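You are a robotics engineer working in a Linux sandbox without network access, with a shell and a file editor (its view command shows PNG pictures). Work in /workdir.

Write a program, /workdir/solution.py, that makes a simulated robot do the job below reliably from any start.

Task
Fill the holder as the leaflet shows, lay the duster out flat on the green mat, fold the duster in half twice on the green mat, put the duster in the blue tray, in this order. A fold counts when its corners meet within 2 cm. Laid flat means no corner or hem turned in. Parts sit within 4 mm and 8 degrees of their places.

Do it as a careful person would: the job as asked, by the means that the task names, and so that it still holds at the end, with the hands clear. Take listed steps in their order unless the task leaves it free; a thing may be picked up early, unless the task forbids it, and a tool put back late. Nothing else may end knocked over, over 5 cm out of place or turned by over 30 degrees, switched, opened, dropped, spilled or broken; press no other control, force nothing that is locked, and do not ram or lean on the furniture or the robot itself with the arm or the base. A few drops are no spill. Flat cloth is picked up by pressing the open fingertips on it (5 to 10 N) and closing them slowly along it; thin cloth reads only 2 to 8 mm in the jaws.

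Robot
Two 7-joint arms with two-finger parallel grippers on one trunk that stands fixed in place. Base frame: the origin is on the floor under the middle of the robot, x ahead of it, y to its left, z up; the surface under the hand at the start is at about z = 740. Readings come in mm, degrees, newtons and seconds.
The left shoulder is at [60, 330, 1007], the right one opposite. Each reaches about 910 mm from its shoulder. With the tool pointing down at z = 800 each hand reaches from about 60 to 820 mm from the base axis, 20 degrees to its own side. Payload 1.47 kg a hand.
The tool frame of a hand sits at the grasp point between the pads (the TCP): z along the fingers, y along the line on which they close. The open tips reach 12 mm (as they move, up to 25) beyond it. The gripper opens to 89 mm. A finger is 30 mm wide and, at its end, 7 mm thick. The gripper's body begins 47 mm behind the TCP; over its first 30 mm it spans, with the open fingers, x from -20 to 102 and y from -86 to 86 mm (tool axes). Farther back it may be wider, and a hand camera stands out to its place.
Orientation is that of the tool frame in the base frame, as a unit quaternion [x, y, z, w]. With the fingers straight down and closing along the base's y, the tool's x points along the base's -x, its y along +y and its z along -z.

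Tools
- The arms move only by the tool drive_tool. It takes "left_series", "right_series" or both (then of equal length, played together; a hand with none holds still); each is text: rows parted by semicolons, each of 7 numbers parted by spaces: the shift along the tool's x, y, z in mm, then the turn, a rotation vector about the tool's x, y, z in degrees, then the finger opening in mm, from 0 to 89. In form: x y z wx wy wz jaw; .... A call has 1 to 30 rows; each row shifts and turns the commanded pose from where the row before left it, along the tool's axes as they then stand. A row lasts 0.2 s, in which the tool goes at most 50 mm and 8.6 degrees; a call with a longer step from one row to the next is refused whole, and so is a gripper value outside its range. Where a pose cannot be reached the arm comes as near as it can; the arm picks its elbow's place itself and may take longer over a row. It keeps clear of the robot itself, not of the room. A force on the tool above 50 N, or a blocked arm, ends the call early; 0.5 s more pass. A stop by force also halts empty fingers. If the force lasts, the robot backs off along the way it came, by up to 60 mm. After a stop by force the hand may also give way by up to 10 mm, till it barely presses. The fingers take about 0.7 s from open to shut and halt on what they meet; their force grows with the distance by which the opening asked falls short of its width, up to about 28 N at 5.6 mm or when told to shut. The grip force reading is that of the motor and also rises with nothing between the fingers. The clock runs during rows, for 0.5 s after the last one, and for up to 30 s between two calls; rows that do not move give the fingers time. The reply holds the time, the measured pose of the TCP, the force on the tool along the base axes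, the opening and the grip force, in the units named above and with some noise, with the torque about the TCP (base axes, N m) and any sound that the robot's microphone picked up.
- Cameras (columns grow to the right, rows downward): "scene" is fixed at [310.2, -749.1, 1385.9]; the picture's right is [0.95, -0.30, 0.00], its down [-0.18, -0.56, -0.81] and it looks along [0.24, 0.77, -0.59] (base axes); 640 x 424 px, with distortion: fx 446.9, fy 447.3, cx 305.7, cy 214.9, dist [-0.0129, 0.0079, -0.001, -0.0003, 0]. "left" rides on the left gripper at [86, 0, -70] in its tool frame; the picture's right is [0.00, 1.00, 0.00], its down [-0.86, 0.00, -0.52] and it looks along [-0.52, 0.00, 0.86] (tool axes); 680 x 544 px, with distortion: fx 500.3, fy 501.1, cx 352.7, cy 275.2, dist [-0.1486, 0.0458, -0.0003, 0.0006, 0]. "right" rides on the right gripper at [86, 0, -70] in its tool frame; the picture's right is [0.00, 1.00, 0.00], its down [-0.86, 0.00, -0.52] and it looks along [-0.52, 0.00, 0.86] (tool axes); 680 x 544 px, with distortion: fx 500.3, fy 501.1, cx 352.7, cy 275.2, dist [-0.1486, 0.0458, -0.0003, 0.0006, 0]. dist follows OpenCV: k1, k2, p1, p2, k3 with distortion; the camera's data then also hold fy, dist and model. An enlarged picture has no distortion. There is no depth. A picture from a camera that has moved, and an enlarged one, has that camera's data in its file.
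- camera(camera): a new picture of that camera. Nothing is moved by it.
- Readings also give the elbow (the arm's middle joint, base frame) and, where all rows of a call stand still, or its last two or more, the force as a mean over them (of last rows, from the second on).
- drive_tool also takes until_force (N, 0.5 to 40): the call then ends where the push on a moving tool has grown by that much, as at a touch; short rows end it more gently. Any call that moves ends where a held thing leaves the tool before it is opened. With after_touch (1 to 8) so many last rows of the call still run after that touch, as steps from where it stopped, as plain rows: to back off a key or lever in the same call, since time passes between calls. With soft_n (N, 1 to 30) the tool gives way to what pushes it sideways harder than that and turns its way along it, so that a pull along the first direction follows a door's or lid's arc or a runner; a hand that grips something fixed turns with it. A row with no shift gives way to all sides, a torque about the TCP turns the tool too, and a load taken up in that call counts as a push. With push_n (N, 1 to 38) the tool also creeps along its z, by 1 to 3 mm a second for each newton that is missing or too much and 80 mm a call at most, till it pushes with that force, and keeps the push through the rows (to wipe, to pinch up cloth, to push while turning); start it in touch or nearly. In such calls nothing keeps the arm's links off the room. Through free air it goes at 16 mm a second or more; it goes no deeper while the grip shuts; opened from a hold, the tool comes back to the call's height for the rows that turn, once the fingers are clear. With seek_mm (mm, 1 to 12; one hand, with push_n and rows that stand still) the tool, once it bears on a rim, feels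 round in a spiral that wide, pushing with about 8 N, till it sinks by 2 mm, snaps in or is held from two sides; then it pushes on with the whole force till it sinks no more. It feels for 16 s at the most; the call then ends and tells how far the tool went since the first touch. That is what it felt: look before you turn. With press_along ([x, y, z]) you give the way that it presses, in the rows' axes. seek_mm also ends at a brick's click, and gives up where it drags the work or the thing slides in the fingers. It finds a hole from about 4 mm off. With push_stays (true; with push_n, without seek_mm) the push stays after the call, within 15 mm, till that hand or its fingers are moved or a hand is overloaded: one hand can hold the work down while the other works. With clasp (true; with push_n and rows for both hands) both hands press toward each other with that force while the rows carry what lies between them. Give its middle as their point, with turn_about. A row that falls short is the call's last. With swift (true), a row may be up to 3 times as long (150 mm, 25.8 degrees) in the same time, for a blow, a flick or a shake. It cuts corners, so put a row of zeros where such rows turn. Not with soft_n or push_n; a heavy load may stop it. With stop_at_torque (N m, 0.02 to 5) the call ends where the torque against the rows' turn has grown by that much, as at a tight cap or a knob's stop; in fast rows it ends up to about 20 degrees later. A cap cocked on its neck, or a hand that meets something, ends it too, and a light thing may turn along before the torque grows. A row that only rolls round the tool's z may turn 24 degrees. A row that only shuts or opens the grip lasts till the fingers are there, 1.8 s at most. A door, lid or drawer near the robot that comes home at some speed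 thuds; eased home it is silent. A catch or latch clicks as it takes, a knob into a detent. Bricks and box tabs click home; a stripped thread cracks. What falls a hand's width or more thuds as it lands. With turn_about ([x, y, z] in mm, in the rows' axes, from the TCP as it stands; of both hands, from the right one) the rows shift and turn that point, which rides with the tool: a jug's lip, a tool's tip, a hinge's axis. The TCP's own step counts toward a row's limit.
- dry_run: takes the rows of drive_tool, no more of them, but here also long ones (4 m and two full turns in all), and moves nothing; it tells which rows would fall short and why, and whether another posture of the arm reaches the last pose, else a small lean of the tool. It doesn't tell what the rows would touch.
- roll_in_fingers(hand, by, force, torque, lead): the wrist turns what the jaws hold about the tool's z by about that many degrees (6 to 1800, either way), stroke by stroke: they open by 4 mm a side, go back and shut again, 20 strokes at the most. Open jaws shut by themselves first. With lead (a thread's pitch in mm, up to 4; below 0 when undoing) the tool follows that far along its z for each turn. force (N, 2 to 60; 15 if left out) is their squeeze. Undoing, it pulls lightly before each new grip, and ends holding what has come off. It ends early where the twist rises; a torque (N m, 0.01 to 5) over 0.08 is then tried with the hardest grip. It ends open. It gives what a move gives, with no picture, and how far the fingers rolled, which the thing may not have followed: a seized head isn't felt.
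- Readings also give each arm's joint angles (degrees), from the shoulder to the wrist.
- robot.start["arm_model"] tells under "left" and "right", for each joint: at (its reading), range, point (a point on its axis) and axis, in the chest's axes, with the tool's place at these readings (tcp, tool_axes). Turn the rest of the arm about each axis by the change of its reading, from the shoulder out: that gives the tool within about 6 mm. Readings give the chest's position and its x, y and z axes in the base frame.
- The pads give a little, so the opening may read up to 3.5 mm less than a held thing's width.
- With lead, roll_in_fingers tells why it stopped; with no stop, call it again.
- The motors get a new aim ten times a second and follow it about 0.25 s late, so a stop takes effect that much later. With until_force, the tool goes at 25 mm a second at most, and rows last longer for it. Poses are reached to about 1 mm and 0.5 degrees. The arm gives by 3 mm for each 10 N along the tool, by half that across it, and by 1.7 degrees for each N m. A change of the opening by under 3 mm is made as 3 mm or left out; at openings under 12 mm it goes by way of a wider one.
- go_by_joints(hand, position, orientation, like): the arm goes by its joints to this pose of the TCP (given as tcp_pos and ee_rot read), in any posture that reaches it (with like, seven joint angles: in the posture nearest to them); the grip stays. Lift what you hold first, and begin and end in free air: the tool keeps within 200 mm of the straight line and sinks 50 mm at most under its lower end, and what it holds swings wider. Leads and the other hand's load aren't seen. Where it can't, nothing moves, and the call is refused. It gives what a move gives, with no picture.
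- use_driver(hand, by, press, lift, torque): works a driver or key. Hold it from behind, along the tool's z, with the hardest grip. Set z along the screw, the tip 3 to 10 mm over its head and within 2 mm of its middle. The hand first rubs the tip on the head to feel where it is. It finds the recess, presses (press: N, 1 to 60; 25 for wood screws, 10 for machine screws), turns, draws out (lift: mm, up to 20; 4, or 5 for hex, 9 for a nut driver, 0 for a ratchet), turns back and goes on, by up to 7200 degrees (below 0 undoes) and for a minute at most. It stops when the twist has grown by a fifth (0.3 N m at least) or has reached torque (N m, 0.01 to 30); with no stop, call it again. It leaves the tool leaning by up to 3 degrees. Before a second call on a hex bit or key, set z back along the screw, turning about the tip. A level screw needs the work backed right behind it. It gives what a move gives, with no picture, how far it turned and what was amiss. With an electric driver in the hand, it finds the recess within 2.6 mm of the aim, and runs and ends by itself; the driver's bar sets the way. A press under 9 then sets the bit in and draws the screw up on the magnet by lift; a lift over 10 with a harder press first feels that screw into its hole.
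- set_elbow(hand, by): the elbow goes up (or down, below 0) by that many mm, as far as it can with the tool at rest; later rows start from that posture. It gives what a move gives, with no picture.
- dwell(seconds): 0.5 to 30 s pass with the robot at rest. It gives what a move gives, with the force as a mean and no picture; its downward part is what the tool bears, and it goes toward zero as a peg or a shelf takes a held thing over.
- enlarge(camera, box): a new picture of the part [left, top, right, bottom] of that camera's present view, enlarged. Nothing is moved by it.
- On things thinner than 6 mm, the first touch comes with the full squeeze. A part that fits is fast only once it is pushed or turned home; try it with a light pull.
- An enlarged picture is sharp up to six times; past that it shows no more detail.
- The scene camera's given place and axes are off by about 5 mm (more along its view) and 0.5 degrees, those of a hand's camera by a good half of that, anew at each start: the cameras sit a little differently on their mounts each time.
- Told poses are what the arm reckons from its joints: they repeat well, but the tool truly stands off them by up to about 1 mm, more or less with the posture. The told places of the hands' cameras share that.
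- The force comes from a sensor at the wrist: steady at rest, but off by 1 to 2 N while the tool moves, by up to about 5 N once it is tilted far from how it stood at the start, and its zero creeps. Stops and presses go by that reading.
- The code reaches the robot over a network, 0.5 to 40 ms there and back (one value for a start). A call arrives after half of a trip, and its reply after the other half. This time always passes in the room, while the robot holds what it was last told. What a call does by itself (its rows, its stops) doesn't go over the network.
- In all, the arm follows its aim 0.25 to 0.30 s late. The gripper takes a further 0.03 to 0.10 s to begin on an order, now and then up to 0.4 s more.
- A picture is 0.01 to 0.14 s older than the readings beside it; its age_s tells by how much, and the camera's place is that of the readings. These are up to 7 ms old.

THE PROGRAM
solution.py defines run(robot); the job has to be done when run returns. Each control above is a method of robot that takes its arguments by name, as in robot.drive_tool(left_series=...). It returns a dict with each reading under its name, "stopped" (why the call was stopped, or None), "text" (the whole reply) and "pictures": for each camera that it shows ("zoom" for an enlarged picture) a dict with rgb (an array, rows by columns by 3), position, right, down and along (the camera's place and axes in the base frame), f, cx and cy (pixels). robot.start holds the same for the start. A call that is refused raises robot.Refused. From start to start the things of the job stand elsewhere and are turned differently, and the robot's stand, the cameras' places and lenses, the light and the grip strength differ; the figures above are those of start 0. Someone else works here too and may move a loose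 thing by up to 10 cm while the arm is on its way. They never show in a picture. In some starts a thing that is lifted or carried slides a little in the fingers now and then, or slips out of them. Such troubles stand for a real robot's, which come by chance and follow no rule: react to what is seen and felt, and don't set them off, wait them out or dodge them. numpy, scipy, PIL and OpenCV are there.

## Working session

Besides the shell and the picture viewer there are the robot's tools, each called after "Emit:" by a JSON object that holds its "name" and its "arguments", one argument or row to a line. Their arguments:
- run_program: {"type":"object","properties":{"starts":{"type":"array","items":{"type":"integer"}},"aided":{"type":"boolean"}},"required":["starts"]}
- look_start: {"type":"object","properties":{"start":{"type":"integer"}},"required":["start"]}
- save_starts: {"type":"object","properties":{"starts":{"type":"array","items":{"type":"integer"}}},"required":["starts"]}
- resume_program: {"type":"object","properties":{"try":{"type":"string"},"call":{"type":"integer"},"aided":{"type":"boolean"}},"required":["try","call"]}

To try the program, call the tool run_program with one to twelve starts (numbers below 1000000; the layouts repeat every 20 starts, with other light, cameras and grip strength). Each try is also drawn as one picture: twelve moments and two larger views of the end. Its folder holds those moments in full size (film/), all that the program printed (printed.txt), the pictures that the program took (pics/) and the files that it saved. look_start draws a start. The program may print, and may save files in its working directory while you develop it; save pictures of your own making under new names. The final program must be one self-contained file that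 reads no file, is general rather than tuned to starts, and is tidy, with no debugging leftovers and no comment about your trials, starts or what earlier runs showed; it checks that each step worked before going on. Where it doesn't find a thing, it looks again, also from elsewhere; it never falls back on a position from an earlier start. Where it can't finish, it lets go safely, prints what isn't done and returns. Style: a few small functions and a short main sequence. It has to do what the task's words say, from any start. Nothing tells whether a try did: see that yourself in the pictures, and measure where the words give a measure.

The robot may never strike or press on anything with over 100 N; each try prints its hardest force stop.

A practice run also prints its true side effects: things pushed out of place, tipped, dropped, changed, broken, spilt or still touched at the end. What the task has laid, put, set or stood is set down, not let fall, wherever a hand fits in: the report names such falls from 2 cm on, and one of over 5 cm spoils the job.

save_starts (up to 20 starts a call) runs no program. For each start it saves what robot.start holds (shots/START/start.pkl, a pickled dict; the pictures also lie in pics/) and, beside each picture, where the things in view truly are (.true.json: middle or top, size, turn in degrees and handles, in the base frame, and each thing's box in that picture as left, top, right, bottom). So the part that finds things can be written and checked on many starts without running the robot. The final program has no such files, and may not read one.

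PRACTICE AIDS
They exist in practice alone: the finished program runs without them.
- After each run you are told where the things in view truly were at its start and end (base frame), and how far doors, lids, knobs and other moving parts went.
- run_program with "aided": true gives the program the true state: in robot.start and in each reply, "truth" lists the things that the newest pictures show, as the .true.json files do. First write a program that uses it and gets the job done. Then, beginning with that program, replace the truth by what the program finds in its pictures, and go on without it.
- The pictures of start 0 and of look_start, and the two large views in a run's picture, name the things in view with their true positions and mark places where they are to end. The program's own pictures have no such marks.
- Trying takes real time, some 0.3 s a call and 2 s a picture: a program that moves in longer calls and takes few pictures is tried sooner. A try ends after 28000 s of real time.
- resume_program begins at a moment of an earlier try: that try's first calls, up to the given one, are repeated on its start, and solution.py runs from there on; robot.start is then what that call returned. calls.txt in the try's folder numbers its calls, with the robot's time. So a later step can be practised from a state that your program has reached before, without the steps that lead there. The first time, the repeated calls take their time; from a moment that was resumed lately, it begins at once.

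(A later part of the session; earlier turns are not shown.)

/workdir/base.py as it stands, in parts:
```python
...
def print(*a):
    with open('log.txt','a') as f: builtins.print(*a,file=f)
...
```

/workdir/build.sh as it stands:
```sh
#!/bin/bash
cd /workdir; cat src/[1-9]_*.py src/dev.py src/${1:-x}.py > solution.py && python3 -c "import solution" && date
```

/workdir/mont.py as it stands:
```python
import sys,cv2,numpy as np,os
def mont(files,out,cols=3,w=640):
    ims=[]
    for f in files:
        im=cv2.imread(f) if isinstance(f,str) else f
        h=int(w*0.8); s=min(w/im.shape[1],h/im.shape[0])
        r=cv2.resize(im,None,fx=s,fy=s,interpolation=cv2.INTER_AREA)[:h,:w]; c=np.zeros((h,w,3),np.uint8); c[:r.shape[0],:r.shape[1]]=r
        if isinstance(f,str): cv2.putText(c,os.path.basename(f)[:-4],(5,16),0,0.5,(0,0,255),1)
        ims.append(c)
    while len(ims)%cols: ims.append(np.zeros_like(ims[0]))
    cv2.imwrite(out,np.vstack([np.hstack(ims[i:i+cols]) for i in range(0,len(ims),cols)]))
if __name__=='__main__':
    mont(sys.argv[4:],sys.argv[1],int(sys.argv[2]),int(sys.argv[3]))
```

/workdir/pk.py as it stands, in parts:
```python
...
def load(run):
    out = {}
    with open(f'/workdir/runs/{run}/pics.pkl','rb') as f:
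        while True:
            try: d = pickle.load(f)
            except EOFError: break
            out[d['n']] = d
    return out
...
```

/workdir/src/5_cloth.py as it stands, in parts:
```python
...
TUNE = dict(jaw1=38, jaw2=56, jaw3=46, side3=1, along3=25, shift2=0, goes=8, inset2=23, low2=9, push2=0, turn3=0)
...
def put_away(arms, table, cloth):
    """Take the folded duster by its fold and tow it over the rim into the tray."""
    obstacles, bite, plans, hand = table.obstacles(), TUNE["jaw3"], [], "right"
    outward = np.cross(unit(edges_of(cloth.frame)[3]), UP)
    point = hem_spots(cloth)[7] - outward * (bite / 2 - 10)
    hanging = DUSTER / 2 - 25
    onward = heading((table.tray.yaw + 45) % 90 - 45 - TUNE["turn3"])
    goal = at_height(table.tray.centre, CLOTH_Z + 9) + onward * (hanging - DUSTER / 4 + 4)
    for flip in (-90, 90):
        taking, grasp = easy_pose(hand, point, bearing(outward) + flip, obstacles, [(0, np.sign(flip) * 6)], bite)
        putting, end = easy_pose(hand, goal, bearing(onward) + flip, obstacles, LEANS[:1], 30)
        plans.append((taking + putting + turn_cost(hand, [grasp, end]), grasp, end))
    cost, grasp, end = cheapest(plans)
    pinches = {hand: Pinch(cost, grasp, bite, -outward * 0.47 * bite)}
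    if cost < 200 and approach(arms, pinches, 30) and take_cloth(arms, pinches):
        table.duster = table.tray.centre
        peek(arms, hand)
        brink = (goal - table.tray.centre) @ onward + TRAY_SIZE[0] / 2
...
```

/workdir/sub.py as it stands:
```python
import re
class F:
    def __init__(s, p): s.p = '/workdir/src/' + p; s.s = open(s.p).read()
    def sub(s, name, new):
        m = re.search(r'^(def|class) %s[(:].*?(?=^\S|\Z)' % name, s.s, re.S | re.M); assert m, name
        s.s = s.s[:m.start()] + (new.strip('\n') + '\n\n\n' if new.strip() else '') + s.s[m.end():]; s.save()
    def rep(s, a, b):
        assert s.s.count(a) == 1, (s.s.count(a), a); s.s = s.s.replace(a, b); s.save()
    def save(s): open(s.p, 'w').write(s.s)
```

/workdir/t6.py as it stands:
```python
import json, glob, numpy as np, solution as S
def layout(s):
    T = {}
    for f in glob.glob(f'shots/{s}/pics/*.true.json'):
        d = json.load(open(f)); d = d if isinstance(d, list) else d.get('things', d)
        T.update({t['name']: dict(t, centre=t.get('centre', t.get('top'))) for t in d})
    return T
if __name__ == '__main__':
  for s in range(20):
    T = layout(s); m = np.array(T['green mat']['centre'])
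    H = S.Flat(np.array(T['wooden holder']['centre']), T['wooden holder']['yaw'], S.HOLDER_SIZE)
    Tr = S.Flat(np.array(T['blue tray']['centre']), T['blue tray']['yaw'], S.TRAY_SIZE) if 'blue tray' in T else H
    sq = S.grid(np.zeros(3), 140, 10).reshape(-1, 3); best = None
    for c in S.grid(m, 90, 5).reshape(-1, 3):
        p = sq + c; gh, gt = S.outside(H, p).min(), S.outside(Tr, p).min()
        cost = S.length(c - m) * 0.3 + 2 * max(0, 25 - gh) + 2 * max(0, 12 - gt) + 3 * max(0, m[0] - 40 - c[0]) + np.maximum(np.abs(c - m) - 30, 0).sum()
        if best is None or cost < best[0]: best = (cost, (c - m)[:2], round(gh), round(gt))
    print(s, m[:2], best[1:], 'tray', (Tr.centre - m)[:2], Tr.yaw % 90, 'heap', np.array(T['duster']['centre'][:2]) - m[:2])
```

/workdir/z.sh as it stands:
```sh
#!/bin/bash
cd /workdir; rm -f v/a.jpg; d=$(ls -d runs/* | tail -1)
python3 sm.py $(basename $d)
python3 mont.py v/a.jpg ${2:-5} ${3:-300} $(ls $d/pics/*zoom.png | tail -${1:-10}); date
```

Emit:
{"name": "resume_program", "arguments": {
  "try": "028_start44",
  "call": 226,
  "aided": true
}}

```text
start 44: the program ran to its end; ended at 429 s after 26 calls; force stops 0; side effects: none; picture: runs/030_start44/film.png
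truly, at the start (base frame, mm): wooden holder middle [714.0, -63.0, 753.0], turned -91.0 degrees; spray bottle middle [408.0, -44.0, 799.0], turned 8.0 degrees; glue stick middle [516.0, -1.0, 786.0], turned 122.0 degrees; grease pot middle [472.0, 84.0, 766.0], turned 133.0 degrees; oil bottle middle [512.0, -69.0, 791.0], turned 103.0 degrees; nozzle tube middle [342.0, 30.0, 774.0], turned -104.0 degrees; duster middle [462.0, 377.0, 758.0], its own corners [[560.0, 432.0, 741.0], [527.0, 371.0, 775.0], [385.0, 333.0, 741.0], [382.0, 424.0, 755.0]], 23% lying open; green mat top [447.0, 52.0, 742.0], turned -90.0 degrees; blue tray top [418.0, -242.0, 744.0], turned -96.0 degrees; blue tray middle [418.0, -242.0, 751.0], turned -96.0 degrees; leaflet middle [868.0, 36.0, 873.0], turned -89.0 degrees
truly, at the end (base frame, mm): wooden holder middle [714.0, -63.0, 753.0], turned -91.0 degrees; spray bottle middle [717.0, 29.0, 806.0], turned 38.0 degrees; glue stick middle [716.0, -17.0, 793.0], turned 162.0 degrees; grease pot middle [715.0, -65.0, 773.0], turned 122.0 degrees; oil bottle middle [712.0, -119.0, 798.0], turned 143.0 degrees; nozzle tube middle [711.0, -160.0, 781.0], turned -71.0 degrees; duster middle [412.0, -239.0, 749.0], its own corners [[354.0, -185.0, 758.0], [351.0, -168.0, 753.0], [357.0, -162.0, 751.0], [350.0, -175.0, 752.0]], 26% lying open; green mat top [447.0, 52.0, 742.0], turned -90.0 degrees; blue tray top [418.0, -242.0, 744.0], turned -96.0 degrees; blue tray middle [418.0, -242.0, 751.0], turned -96.0 degrees
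```

```bash
cd /workdir && ./z.sh 8 4 400; cp v/a.jpg v/b.jpg; sed -i 's/turn3=90/turn3=0/' src/5_cloth.py; ./build.sh y
```

```text
== 030_start44 pokes 0 seats 0 ups 0 stops 0 notes 0; end 94s
26 (3.1)>put_away 25 #23 p2 d[3,7,8,2] e[139,150,138,140] GAP 24 [[-7,-13,1],[-6,-6,2],[-3,-23,7]]
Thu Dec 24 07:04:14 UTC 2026
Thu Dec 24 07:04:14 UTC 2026
```

Emit:
{"name": "resume_program", "arguments": {
  "try": "028_start44",
  "call": 226,
  "aided": true
}}

```text
start 44: the program ran to its end; ended at 433 s after 27 calls; force stops 0; side effects: none; picture: runs/031_start44/film.png
truly, at the start (base frame, mm): wooden holder middle [714.0, -63.0, 753.0], turned -91.0 degrees; spray bottle middle [408.0, -44.0, 799.0], turned 8.0 degrees; glue stick middle [516.0, -1.0, 786.0], turned 122.0 degrees; grease pot middle [472.0, 84.0, 766.0], turned 133.0 degrees; oil bottle middle [512.0, -69.0, 791.0], turned 103.0 degrees; nozzle tube middle [342.0, 30.0, 774.0], turned -104.0 degrees; duster middle [462.0, 377.0, 758.0], its own corners [[560.0, 432.0, 741.0], [527.0, 371.0, 775.0], [385.0, 333.0, 741.0], [382.0, 424.0, 755.0]], 23% lying open; green mat top [447.0, 52.0, 742.0], turned -90.0 degrees; blue tray top [418.0, -242.0, 744.0], turned -96.0 degrees; blue tray middle [418.0, -242.0, 751.0], turned -96.0 degrees; leaflet middle [868.0, 36.0, 873.0], turned -89.0 degrees
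truly, at the end (base frame, mm): wooden holder middle [714.0, -63.0, 753.0], turned -91.0 degrees; spray bottle middle [717.0, 29.0, 806.0], turned 38.0 degrees; glue stick middle [716.0, -17.0, 793.0], turned 162.0 degrees; grease pot middle [715.0, -65.0, 773.0], turned 122.0 degrees; oil bottle middle [712.0, -119.0, 798.0], turned 143.0 degrees; nozzle tube middle [711.0, -160.0, 781.0], turned -71.0 degrees; duster middle [414.0, -244.0, 748.0], its own corners [[356.0, -300.0, 759.0], [337.0, -293.0, 751.0], [337.0, -299.0, 752.0], [342.0, -300.0, 750.0]], 26% lying open; green mat top [447.0, 52.0, 742.0], turned -90.0 degrees; blue tray top [418.0, -242.0, 744.0], turned -96.0 degrees; blue tray middle [418.0, -242.0, 751.0], turned -96.0 degrees
```

```bash
cd /workdir && ./z.sh 8 4 400; python3 -c "
import cv2,numpy as np
cv2.imwrite('v/a.jpg',np.vstack([cv2.imread('v/b.jpg'),cv2.imread('v/a.jpg')]))"
```

```text
== 031_start44 pokes 0 seats 0 ups 0 stops 0 notes 0; end 114s
26 (3.1)>put_away 26 #24 p2 d[3,2,5,5] e[139,139,147,139] GAP 22 [[-5,7,1],[-5,1,2],[14,0,9]]
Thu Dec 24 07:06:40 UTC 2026
```

View /workdir/v/a.jpg

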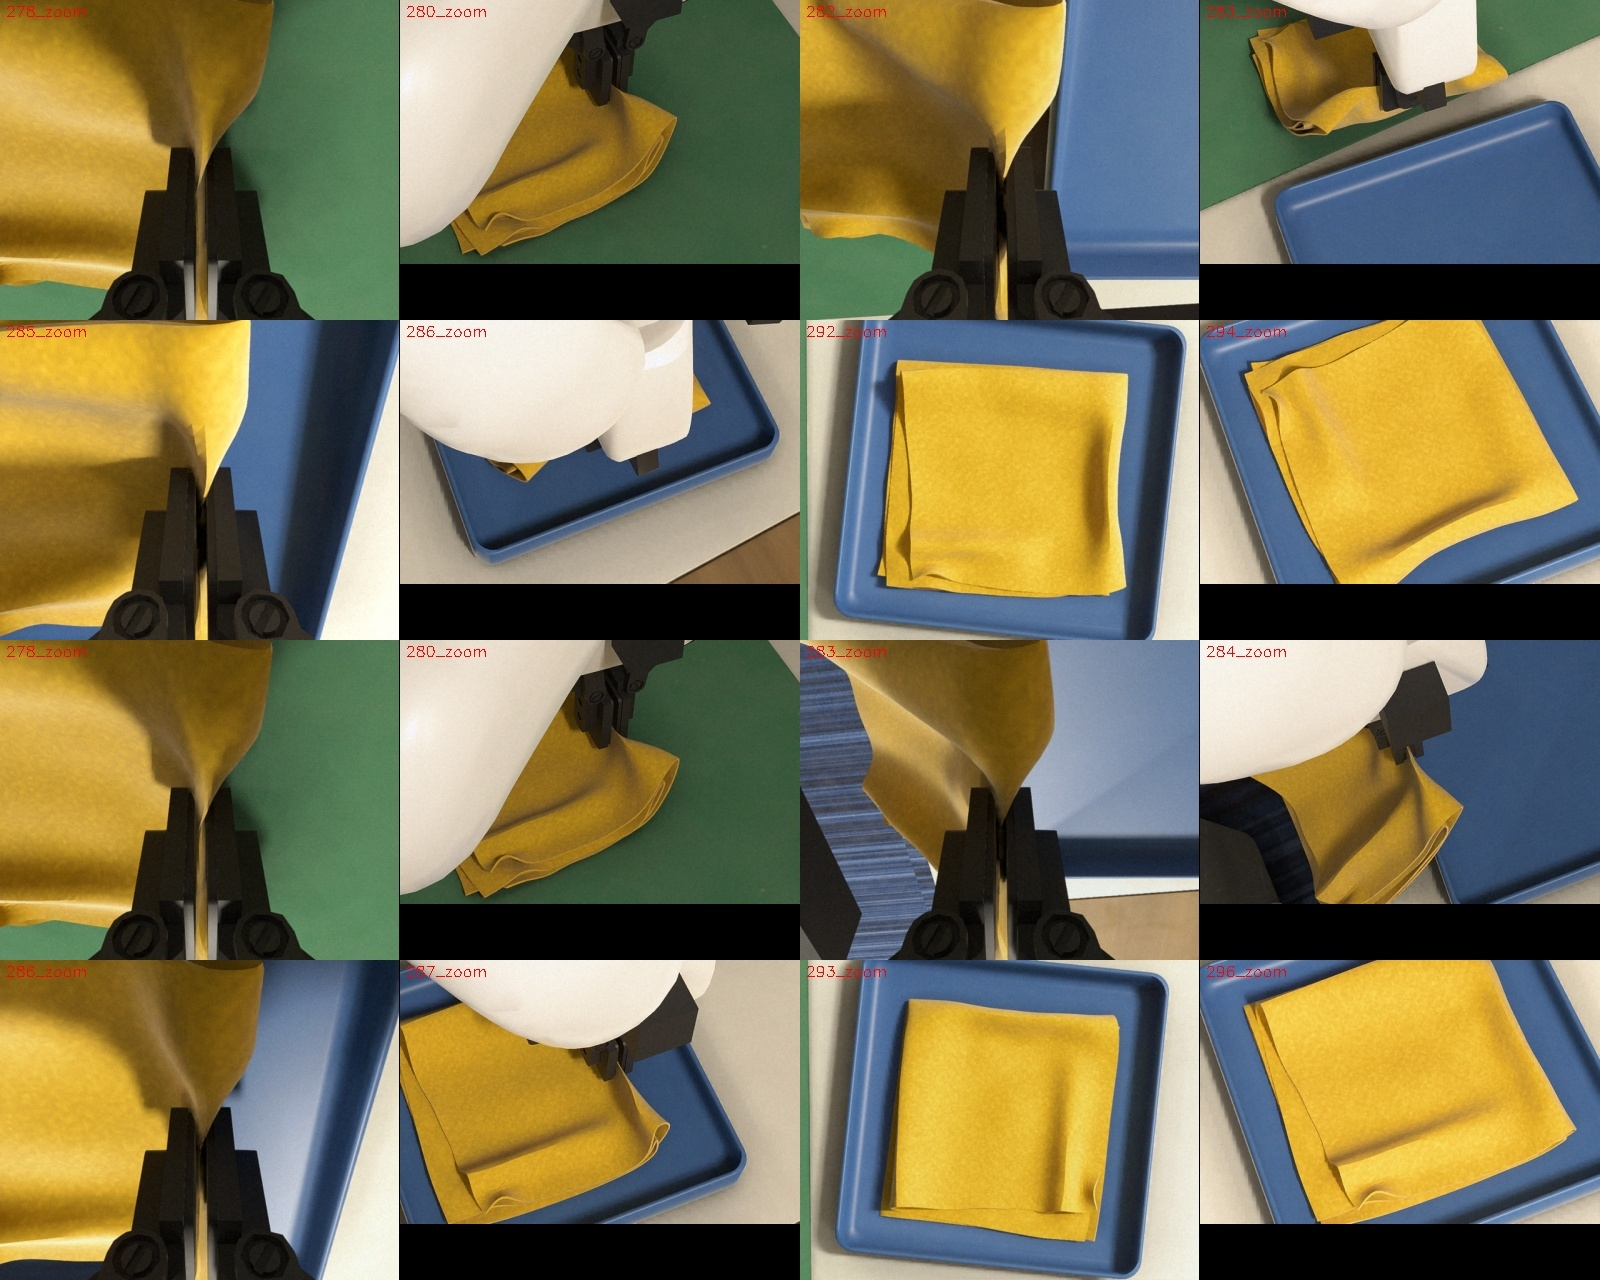

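```bash
cd /workdir && python3 - <<'E'
from sub import F
f=F('5_cloth.py')
f.rep('np.sign(flip) * 6)','np.sign(flip) * TUNE["roll3"])'); f.rep('turn3=0','turn3=90, roll3=16')
E
./build.sh y
```

```text
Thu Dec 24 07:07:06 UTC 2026
```

Emit:
{"name": "resume_program", "arguments": {
  "try": "028_start44",
  "call": 226,
  "aided": true
}}

```text
start 44: the program ran to its end; ended at 428 s after 26 calls; force stops 0; side effects: none; picture: runs/032_start44/film.png
truly, at the start (base frame, mm): wooden holder middle [714.0, -63.0, 753.0], turned -91.0 degrees; spray bottle middle [408.0, -44.0, 799.0], turned 8.0 degrees; glue stick middle [516.0, -1.0, 786.0], turned 122.0 degrees; grease pot middle [472.0, 84.0, 766.0], turned 133.0 degrees; oil bottle middle [512.0, -69.0, 791.0], turned 103.0 degrees; nozzle tube middle [342.0, 30.0, 774.0], turned -104.0 degrees; duster middle [462.0, 377.0, 758.0], its own corners [[560.0, 432.0, 741.0], [527.0, 371.0, 775.0], [385.0, 333.0, 741.0], [382.0, 424.0, 755.0]], 23% lying open; green mat top [447.0, 52.0, 742.0], turned -90.0 degrees; blue tray top [418.0, -242.0, 744.0], turned -96.0 degrees; blue tray middle [418.0, -242.0, 751.0], turned -96.0 degrees; leaflet middle [868.0, 36.0, 873.0], turned -89.0 degrees
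truly, at the end (base frame, mm): wooden holder middle [714.0, -63.0, 753.0], turned -91.0 degrees; spray bottle middle [717.0, 29.0, 806.0], turned 38.0 degrees; glue stick middle [716.0, -17.0, 793.0], turned 162.0 degrees; grease pot middle [715.0, -65.0, 773.0], turned 122.0 degrees; oil bottle middle [712.0, -119.0, 798.0], turned 143.0 degrees; nozzle tube middle [711.0, -160.0, 781.0], turned -71.0 degrees; duster middle [417.0, -232.0, 748.0], its own corners [[366.0, -173.0, 757.0], [367.0, -152.0, 752.0], [375.0, -147.0, 750.0], [364.0, -163.0, 752.0]], 27% lying open; green mat top [447.0, 52.0, 742.0], turned -90.0 degrees; blue tray top [418.0, -242.0, 744.0], turned -96.0 degrees; blue tray middle [418.0, -242.0, 751.0], turned -96.0 degrees
```

```bash
cd /workdir && sed -i 's/roll3=16/roll3=32/; s/jaw3=46/jaw3=50/' src/5_cloth.py; ./build.sh y
```

```text
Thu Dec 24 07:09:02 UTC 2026
```

Emit:
{"name": "resume_program", "arguments": {
  "try": "028_start44",
  "call": 226,
  "aided": true
}}

```text
start 44: the program ran to its end; ended at 429 s after 26 calls; force stops 0; side effects: none; picture: runs/033_start44/film.png
truly, at the start (base frame, mm): wooden holder middle [714.0, -63.0, 753.0], turned -91.0 degrees; spray bottle middle [408.0, -44.0, 799.0], turned 8.0 degrees; glue stick middle [516.0, -1.0, 786.0], turned 122.0 degrees; grease pot middle [472.0, 84.0, 766.0], turned 133.0 degrees; oil bottle middle [512.0, -69.0, 791.0], turned 103.0 degrees; nozzle tube middle [342.0, 30.0, 774.0], turned -104.0 degrees; duster middle [462.0, 377.0, 758.0], its own corners [[560.0, 432.0, 741.0], [527.0, 371.0, 775.0], [385.0, 333.0, 741.0], [382.0, 424.0, 755.0]], 23% lying open; green mat top [447.0, 52.0, 742.0], turned -90.0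 degrees; blue tray top [418.0, -242.0, 744.0], turned -96.0 degrees; blue tray middle [418.0, -242.0, 751.0], turned -96.0 degrees; leaflet middle [868.0, 36.0, 873.0], turned -89.0 degrees
truly, at the end (base frame, mm): wooden holder middle [714.0, -63.0, 753.0], turned -91.0 degrees; spray bottle middle [717.0, 29.0, 806.0], turned 38.0 degrees; glue stick middle [716.0, -17.0, 793.0], turned 162.0 degrees; grease pot middle [715.0, -65.0, 773.0], turned 122.0 degrees; oil bottle middle [712.0, -119.0, 798.0], turned 143.0 degrees; nozzle tube middle [711.0, -160.0, 781.0], turned -71.0 degrees; duster middle [415.0, -238.0, 748.0], its own corners [[363.0, -176.0, 757.0], [364.0, -158.0, 749.0], [373.0, -154.0, 747.0], [362.0, -168.0, 749.0]], 27% lying open; green mat top [447.0, 52.0, 742.0], turned -90.0 degrees; blue tray top [418.0, -242.0, 744.0], turned -96.0 degrees; blue tray middle [418.0, -242.0, 751.0], turned -96.0 degrees
```

```bash
cd /workdir && cat > zz.sh <<'E'
#!/bin/bash
# zz.sh runs count "picks" width
cd /workdir; rm -f v/a.jpg; fs=""
for d in $(ls -d runs/* | tail -$1); do python3 sm.py $(basename $d) | grep -v "^=="; for k in $3; do fs="$fs $(ls $d/pics/*zoom.png | tail -$2 | sed -n ${k}p)"; done; done
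python3 mont.py v/a.jpg $(echo $3 | wc -w) ${4:-380} $fs; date
E
chmod +x zz.sh; ./zz.sh 2 8 "1 2 7 8"
```

```text
26 (9.1)>put_away 27 #23 p2 d[3,6,11,3] e[139,156,142,141] GAP 28 [[-8,-5,2],[-11,-16,2],[-9,-26,7]]
26 (3.9)>put_away 27 #23 p2 d[4,5,10,4] e[138,154,141,143] GAP 26 [[-9,-4,2],[-11,-14,2],[-10,-22,10]]
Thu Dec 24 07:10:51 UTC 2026
```

View /workdir/v/a.jpg

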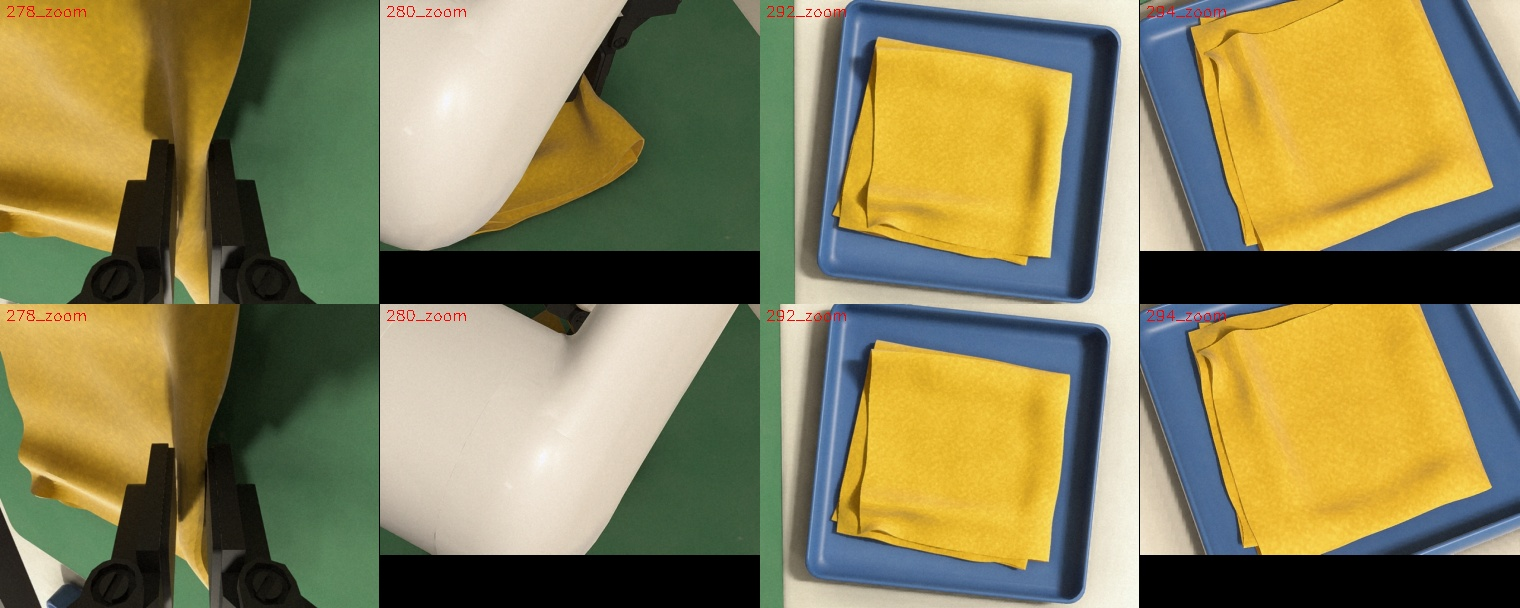

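```bash
cd /workdir && grep -v " mv \|fit_flat" runs/025_start92/log.txt | sed -E 's/arr\([0-9, ]*\)//' | cut -c1-170 | awk 'NR>38' | head -48; python3 - <<'E'
import t6
for s in range(20):
    T=t6.layout(s); print(s,[round(v) for v in T['leaflet']['centre']],round(T['leaflet']['yaw']),T['leaflet'].get('size') if s==0 else '',end=' | ')
E
```

```text
 169 127.7 #77 take left oil bottle 50 [439.8,-13.1,801.2,100.0,-20.0,0.0] 72 -> True
 170 127.7 #78 see_held left oil bottle ([-15.6,-0.0,57.4] [0.32,0.0,-0.95]) 0.20 1.00 -> ([-17.1,0.8,57.2] [0.38,0.01,-0.93])
 177 132.3 #80 see_hole left oil bottle -> [751.8,111.7,764.7]
 191 143.3 #87 insert left oil bottle ([-17.1,0.8,57.2] [0.38,0.01,-0.93]) [746.4,109.9,808.3,220.0,-20.0,0.0] [751.8,111.7,764.7] -> True
 192 145.7 #89 seat oil bottle -> None
 199 151.1 #91 see_part (pic23) nozzle tube  -> ([603.2,297.0,751.0] [-0.52,0.86,-0.02])
 199 151.1 #91 seat nozzle tube -> None
 203 156.0 #93 see_part (pic24) nozzle tube  -> ([595.9,284.6,751.5] [0.01,1.0,-0.03])
 203 156.0 #93 turn_up nozzle tube -> None
 206 157.7 #95 see_part (pic25) nozzle tube  -> ([607.7,302.6,734.8] [-0.76,0.58,0.29])
 206 157.7 #95 turn_up nozzle tube -> None
 210 159.4 #97 see_part (pic26) nozzle tube  -> ([596.1,284.0,748.8] [-0.01,1.0,0.02])
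 210 159.4 #97 turn_up nozzle tube -> None
 213 161.1 #99 see_part (pic27) nozzle tube  -> ([524.2,213.5,750.9] [-0.91,-0.42,-0.02])
 213 161.1 #99 turn_up nozzle tube -> None
 219 165.1 #101 see_part (pic28) nozzle tube  -> ([542.0,242.3,751.0] [0.9,0.44,-0.02])
 219 165.1 #101 turn_up nozzle tube -> None
 224 169.0 #103 see_part (pic29) nozzle tube  -> ([606.7,302.8,737.2] [-0.69,0.68,0.25])
 224 169.0 #103 turn_up nozzle tube -> None
 228 171.0 #105 see_part (pic30) nozzle tube  -> ([596.2,285.0,751.7] [0.0,1.0,-0.03])
 228 171.0 #105 turn_up nozzle tube -> None
 231 172.8 #107 see_part (pic31) nozzle tube  -> ([607.2,302.4,735.8] [-0.77,0.58,0.27])
 231 172.8 #107 turn_up nozzle tube -> None
 236 174.7 #109 see_part (pic32) nozzle tube  -> ([594.1,283.2,751.0] [0.05,1.0,-0.02])
 236 174.7 #109 turn_up nozzle tube -> None
 239 176.8 #111 see_part (pic33) nozzle tube  -> ([507.1,203.8,746.3] [-0.93,-0.37,0.07])
 239 176.8 #111 turn_up nozzle tube -> None
 245 181.0 #113 see_part (pic34) nozzle tube  -> ([521.4,238.5,751.8] [0.96,0.27,-0.04])
 245 181.0 #113 turn_up nozzle tube -> None
 250 184.8 #115 see_part (pic35) nozzle tube  -> ([592.1,280.9,742.0] [0.07,0.99,0.15])
 250 184.8 #115 turn_up nozzle tube -> None
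 254 186.9 #117 see_part (pic36) nozzle tube  -> ([508.7,205.0,747.6] [-0.92,-0.38,0.05])
 254 186.9 #117 turn_up nozzle tube -> None
 260 191.8 #119 see_part (pic37) nozzle tube  -> ([453.3,313.5,742.0] [-0.0,0.0,1.0])
 260 191.8 #119 turn_up nozzle tube -> None
 260 191.8 #119 Traceback (most recent call last):
  File "solution.py", line 1657, in run
    fill_holder(arms, table)
    ~~~~~~~~~~~^^^^^^^^^^^^^
  File "solution.py", line 987, in fill_holder
    raise Unfinished("a part would not go into its hole")
<run_path>.Unfinished: a part would not go into its hole

 260 191.8 #119 DONETraceback (most recent call last):
  File "<stdin>", line 3, in <module>
KeyError: 'leaflet'
```

```bash
cd /workdir && grep -v " mv \|fit_flat" runs/025_start92/log.txt | sed -E 's/arr\([0-9, ]*\)//' | cut -c1-150 | awk 'NR<=38' | grep -v "see_held\|seat "; cat pk.py | head -40; python3 - <<'E'
import pickle
f=open('/workdir/runs/025_start92/pics.pkl','rb'); last=None
try:
  while 1:
    p=pickle.load(f); t=p['truth']; s=(t.get('nozzle tube',{}).get('centre'),t.get('spray bottle',{}).get('centre'))
    if s!=last: print(p['n'],p['clock'],s)
    last=s
except EOFError: pass
E
```

```text
  20   9.7 #7 see_part (pic1 pic2 pic3 pic4) spray bottle  -> ([553.8,-95.4,742.0] [-0.0,0.01,1.0])
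  21   9.7 #7 see_part (pic1 pic2 pic3 pic4) glue stick  -> ([425.5,-140.8,742.0] [-0.0,0.0,1.0])
  23   9.7 #7 see_part (pic1 pic2 pic3 pic4) grease pot  -> ([522.3,-2.9,742.0] [-0.0,0.0,1.0])
  28   9.7 #7 see_part (pic1 pic2 pic3 pic4) oil bottle  -> ([445.7,-15.6,742.0] [0.0,0.0,1.0])
  30   9.7 #7 see_part (pic1 pic2 pic3 pic4) nozzle tube  -> ([611.5,-122.5,742.0] [-0.0,0.0,1.0])
  33   9.7 #7 see_holder (pic1 pic2 pic3 pic4) -> True
  43  18.9 #9 see_part (pic5) spray bottle  -> ([554.4,-95.9,742.1] [-0.01,-0.0,1.0])
  49  25.3 #12 take right spray bottle 56 [549.6,-96.1,820.4,180.0,-20.0,0.0] 69 -> True
  54  27.7 #15 see_hole right spray bottle -> [694.6,-22.2,771.1]
  65  38.7 #23 insert right spray bottle ([-23.6,0.2,74.9] [0.35,0.0,-0.94]) [691.6,-25.9,827.6,210.0,-20.0,0.0] [694.6,-22.2,771.1] -> False
  82  48.5 #32 see_part (pic9 pic10) spray bottle  -> ([524.4,-203.7,742.0] [-0.0,0.01,1.0])
  82  48.5 #32 see_part (pic9 pic10) glue stick  -> ([425.0,-142.1,742.0] [-0.0,-0.0,1.0])
  82  48.5 #32 see_part (pic9 pic10) grease pot  -> ([522.1,-3.0,742.0] [-0.0,0.0,1.0])
  82  48.5 #32 see_part (pic9 pic10) oil bottle  -> ([446.7,-16.4,742.0] [0.0,0.0,1.0])
  83  48.5 #32 see_part (pic9 pic10) nozzle tube  -> ([604.2,310.2,742.0] [0.0,0.0,1.0])
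  83  48.5 #32 see_holder (pic9 pic10) -> True
  90  56.9 #34 see_part (pic11) spray bottle  -> ([522.5,-201.7,742.1] [-0.01,-0.01,1.0])
  96  65.0 #37 take right spray bottle 56 [519.5,-205.4,820.4,230.0,-20.0,0.0] 69 -> True
 101  67.5 #40 see_hole right spray bottle -> [694.6,-22.4,771.7]
 109  74.6 #44 insert right spray bottle ([-23.7,0.1,74.8] [0.35,0.02,-0.94]) [691.5,-26.2,827.3,210.0,-20.0,0.0] [694.6,-22.4,771.7] -> True
 116  80.2 #48 see_part (pic14) glue stick  -> ([421.8,-140.1,742.1] [0.0,0.0,1.0])
 120  85.3 #51 take right glue stick 44 [420.5,-143.8,827.3,250.0,-20.0,0.0] 36 -> True
 127  89.1 #54 see_hole right glue stick -> [711.6,20.3,770.7]
 134  95.3 #57 insert right glue stick ([-24.8,0.1,81.6] [0.33,0.02,-0.94]) [709.5,15.7,834.3,230.0,-20.0,0.0] [711.6,20.3,770.7] -> True
 141 101.2 #61 see_part (pic17) grease pot  -> ([519.6,-6.2,741.9] [-0.0,-0.0,1.0])
 146 106.8 #64 take left grease pot 66 [515.4,-6.2,795.2,180.0,-20.0,0.0] 28 -> True
 152 110.1 #67 see_hole left grease pot -> [728.4,63.9,764.5]
 158 116.2 #70 insert left grease pot ([-15.1,1.0,51.2] [0.34,0.01,-0.94]) [729.8,70.2,802.3,110.0,-20.0,0.0] [728.4,63.9,764.5] -> True
 164 121.1 #74 see_part (pic20) oil bottle  -> ([440.7,-18.0,741.9] [-0.0,0.02,1.0])
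import pickle, cv2, numpy as np, sys
def load(run):
    out = {}
    with open(f'/workdir/runs/{run}/pics.pkl','rb') as f:
        while True:
            try: d = pickle.load(f)
            except EOFError: break
            out[d['n']] = d
    return out
def rgb(d): return cv2.imdecode(d['shot']['rgb'], 1)[:, :, ::-1].copy()
def pic(d):
    import solution as S
    shot = dict(d['shot']); shot['rgb'] = rgb(d)
    p = S.Picture(shot, d['white'], d['pose'], d['jaw']); p.n = d['n']; p.raw = shot['rgb']; p.truth = d['truth']; p.pose = d['pose']; p.jaw = d['jaw']
    return p
def sheet(ims, cols, width, out):
    ims = [cv2.resize(i, (width, int(width * i.shape[0] / i.shape[1])), interpolation=cv2.INTER_AREA) for i in ims]
    h = max(i.shape[0] for i in ims)
    ims = [np.pad(i, ((0, h - i.shape[0]), (0, 0), (0, 0))) for i in ims]
    while len(ims) % cols: ims.append(np.zeros_like(ims[0]))
    cv2.imwrite(out, np.vstack([np.hstack(ims[k:k + cols]) for k in range(0, len(ims), cols)])[:, :, ::-1])
if __name__ == '__main__':
    cols, width = int(sys.argv[1]), int(sys.argv[2]); ims = []
    for a in sys.argv[3:]:
        if 'start' in a: D = load(a); tag = a; continue
        lo, _, hi = a.partition('-')
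        for n in range(int(lo), int(hi or lo) + 1):
            if n not in D: continue
            im = rgb(D[n]); cv2.putText(im, f'{tag[9:]} p{n}', (5, 30), 0, 1, (255, 0, 0), 2); ims.append(im)
    sheet(ims, cols, width, '/workdir/v/a.jpg')
1 7.1 ([606.0, -124.0, 774.0], [549.0, -97.0, 799.0])
7 27.7 ([606.0, -124.0, 774.0], [657.0, -45.0, 855.0])
8 41.5 ([583.0, -155.0, 750.0], [522.0, -203.0, 818.0])
9 48.5 ([583.0, -155.0, 750.0], [519.0, -205.0, 799.0])
12 65.0 ([583.0, -155.0, 750.0], [520.0, -205.0, 799.0])
13 67.5 ([583.0, -155.0, 750.0], [659.0, -45.0, 850.0])
14 80.2 ([583.0, -155.0, 750.0], [693.0, -24.0, 809.0])
```

```bash
cd /workdir && grep " mv r\|mv touch\|STOP\|NOTE\|see_held" runs/025_start92/log.txt | awk '{n=substr($3,2)+0} (n>=11&&n<=30)||(n>=37&&n<=46)' | sed -E 's/ q \[[^]]*\]//' | cut -c6-130; python3 pk.py 3 560 025_start92 6-10 13
```

```text
 23.7 #11   mv r [549.0,-96.8,820.5,179.9,-20.1,-0.1] F [0.9,1.4,0.6] w 56.10 until_force
 25.3 #12   mv r [549.0,-96.9,820.7,179.7,-20.1,-0.2] F [0.6,1.1,0.5] w 33.70
 25.3 #13 see_held right spray bottle ([-22.3,-0.2,75.2] [0.33,0.0,-0.94]) 0.20 1.00 -> ([-23.6,0.2,74.9] [0.35,0.0,-0.94])
 27.7 #14   mv r [657.8,-45.1,875.8,-150.1,-19.8,0.0] F [0.4,0.4,-0.7] w 33.70
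 29.2 #16   mv r [690.8,-23.9,868.6,-150.1,-20.2,-0.2] F [0.0,0.3,-0.4] w 33.70
 30.7 #17   mv r [690.5,-23.9,850.7,-150.1,-19.8,-0.1] F [0.5,0.3,-0.5] w 33.70 until_force
 32.3 #18   mv r [691.5,-24.8,843.7,-149.4,-20.1,0.5] F [0.9,0.7,1.2] w 32.60 until_force
 32.3 #18   mv touch
 34.1 #19   mv r [691.5,-24.8,843.4,-149.4,-19.9,0.4] F [0.1,0.1,3.0] w 32.60 push_n press_along
 35.1 #20   mv r [691.1,-25.2,853.7,-149.4,-19.9,0.4] F [0.8,0.0,-0.2] w 32.60
 36.1 #21   mv r [689.6,-24.8,853.2,-150.1,-20.5,0.1] F [0.3,0.0,0.7] w 32.60 until_force
 36.1 #21   mv touch
 37.9 #22   mv r [690.1,-24.5,853.1,-150.1,-20.5,0.1] F [-0.4,-0.3,3.0] w 32.60 push_n press_along
 38.7 #23   mv r [689.8,-25.0,858.9,-150.1,-20.4,-0.0] F [1.0,0.4,-0.9] w 32.60
 41.5 #24   mv r [521.5,-203.4,863.1,-129.9,-19.8,0.4] F [0.1,0.2,-1.0] w 32.60
 41.5 #25 see_held right spray bottle ([-23.6,0.2,74.9] [0.35,0.0,-0.94]) 5 6 -> ([-14.9,0.9,69.0] [0.32,-0.02,-0.95])
 42.7 #26   mv r [521.1,-204.2,845.2,-130.1,-18.7,-0.4] F [0.6,0.4,-0.8] w 32.60
 43.6 #27   mv r [521.6,-203.7,844.9,-130.1,-18.7,-0.4] F [0.3,-0.1,-0.1] w 32.60 until_force
 43.6 #27   mv touch
 44.8 #28   mv r [521.6,-203.7,844.9,-130.1,-18.7,-0.4] F [0.3,-0.2,0.0] w 42.20
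 46.0 #29   mv r [521.1,-204.3,914.3,-130.0,-18.7,-0.3] F [-0.3,-0.2,0.1] w 42.20
 48.5 #30   mv r [546.0,-254.3,1106.3,-179.7,-31.3,0.1] F [1.5,0.8,1.0] w 88.40
 65.0 #37   mv r [519.7,-206.0,820.8,-130.0,-20.0,0.1] F [-0.2,0.3,-0.4] w 32.60
 65.0 #38 see_held right spray bottle ([-22.3,-0.1,75.2] [0.33,0.0,-0.94]) 0.20 1.00 -> ([-23.7,0.1,74.8] [0.35,0.02,-0.94])
 67.5 #39   mv r [658.6,-45.6,875.8,-149.8,-19.9,0.1] F [0.2,0.0,-0.8] w 32.60
 69.1 #41   mv r [689.5,-24.9,868.3,-149.8,-19.9,0.1] F [0.8,0.0,-0.9] w 32.60
 70.6 #42   mv r [691.5,-24.2,850.3,-150.5,-19.9,-0.4] F [0.3,0.2,-0.3] w 32.60 until_force
 72.8 #43   mv r [690.6,-24.6,833.9,-149.8,-20.0,0.1] F [0.3,0.2,0.4] w 32.60 until_force
 72.8 #43   mv touch
 74.6 #44   mv r [690.8,-24.5,833.8,-149.9,-19.9,0.2] F [-1.1,-0.4,4.1] w 32.60 push_n press_along
 76.2 #45   mv r [690.7,-24.5,833.8,-149.8,-19.9,0.2] F [0.3,0.3,0.1] w 42.20
 77.4 #46   mv r [689.8,-25.0,900.3,-150.0,-20.1,0.2] F [0.9,0.0,-0.5] w 42.20
```

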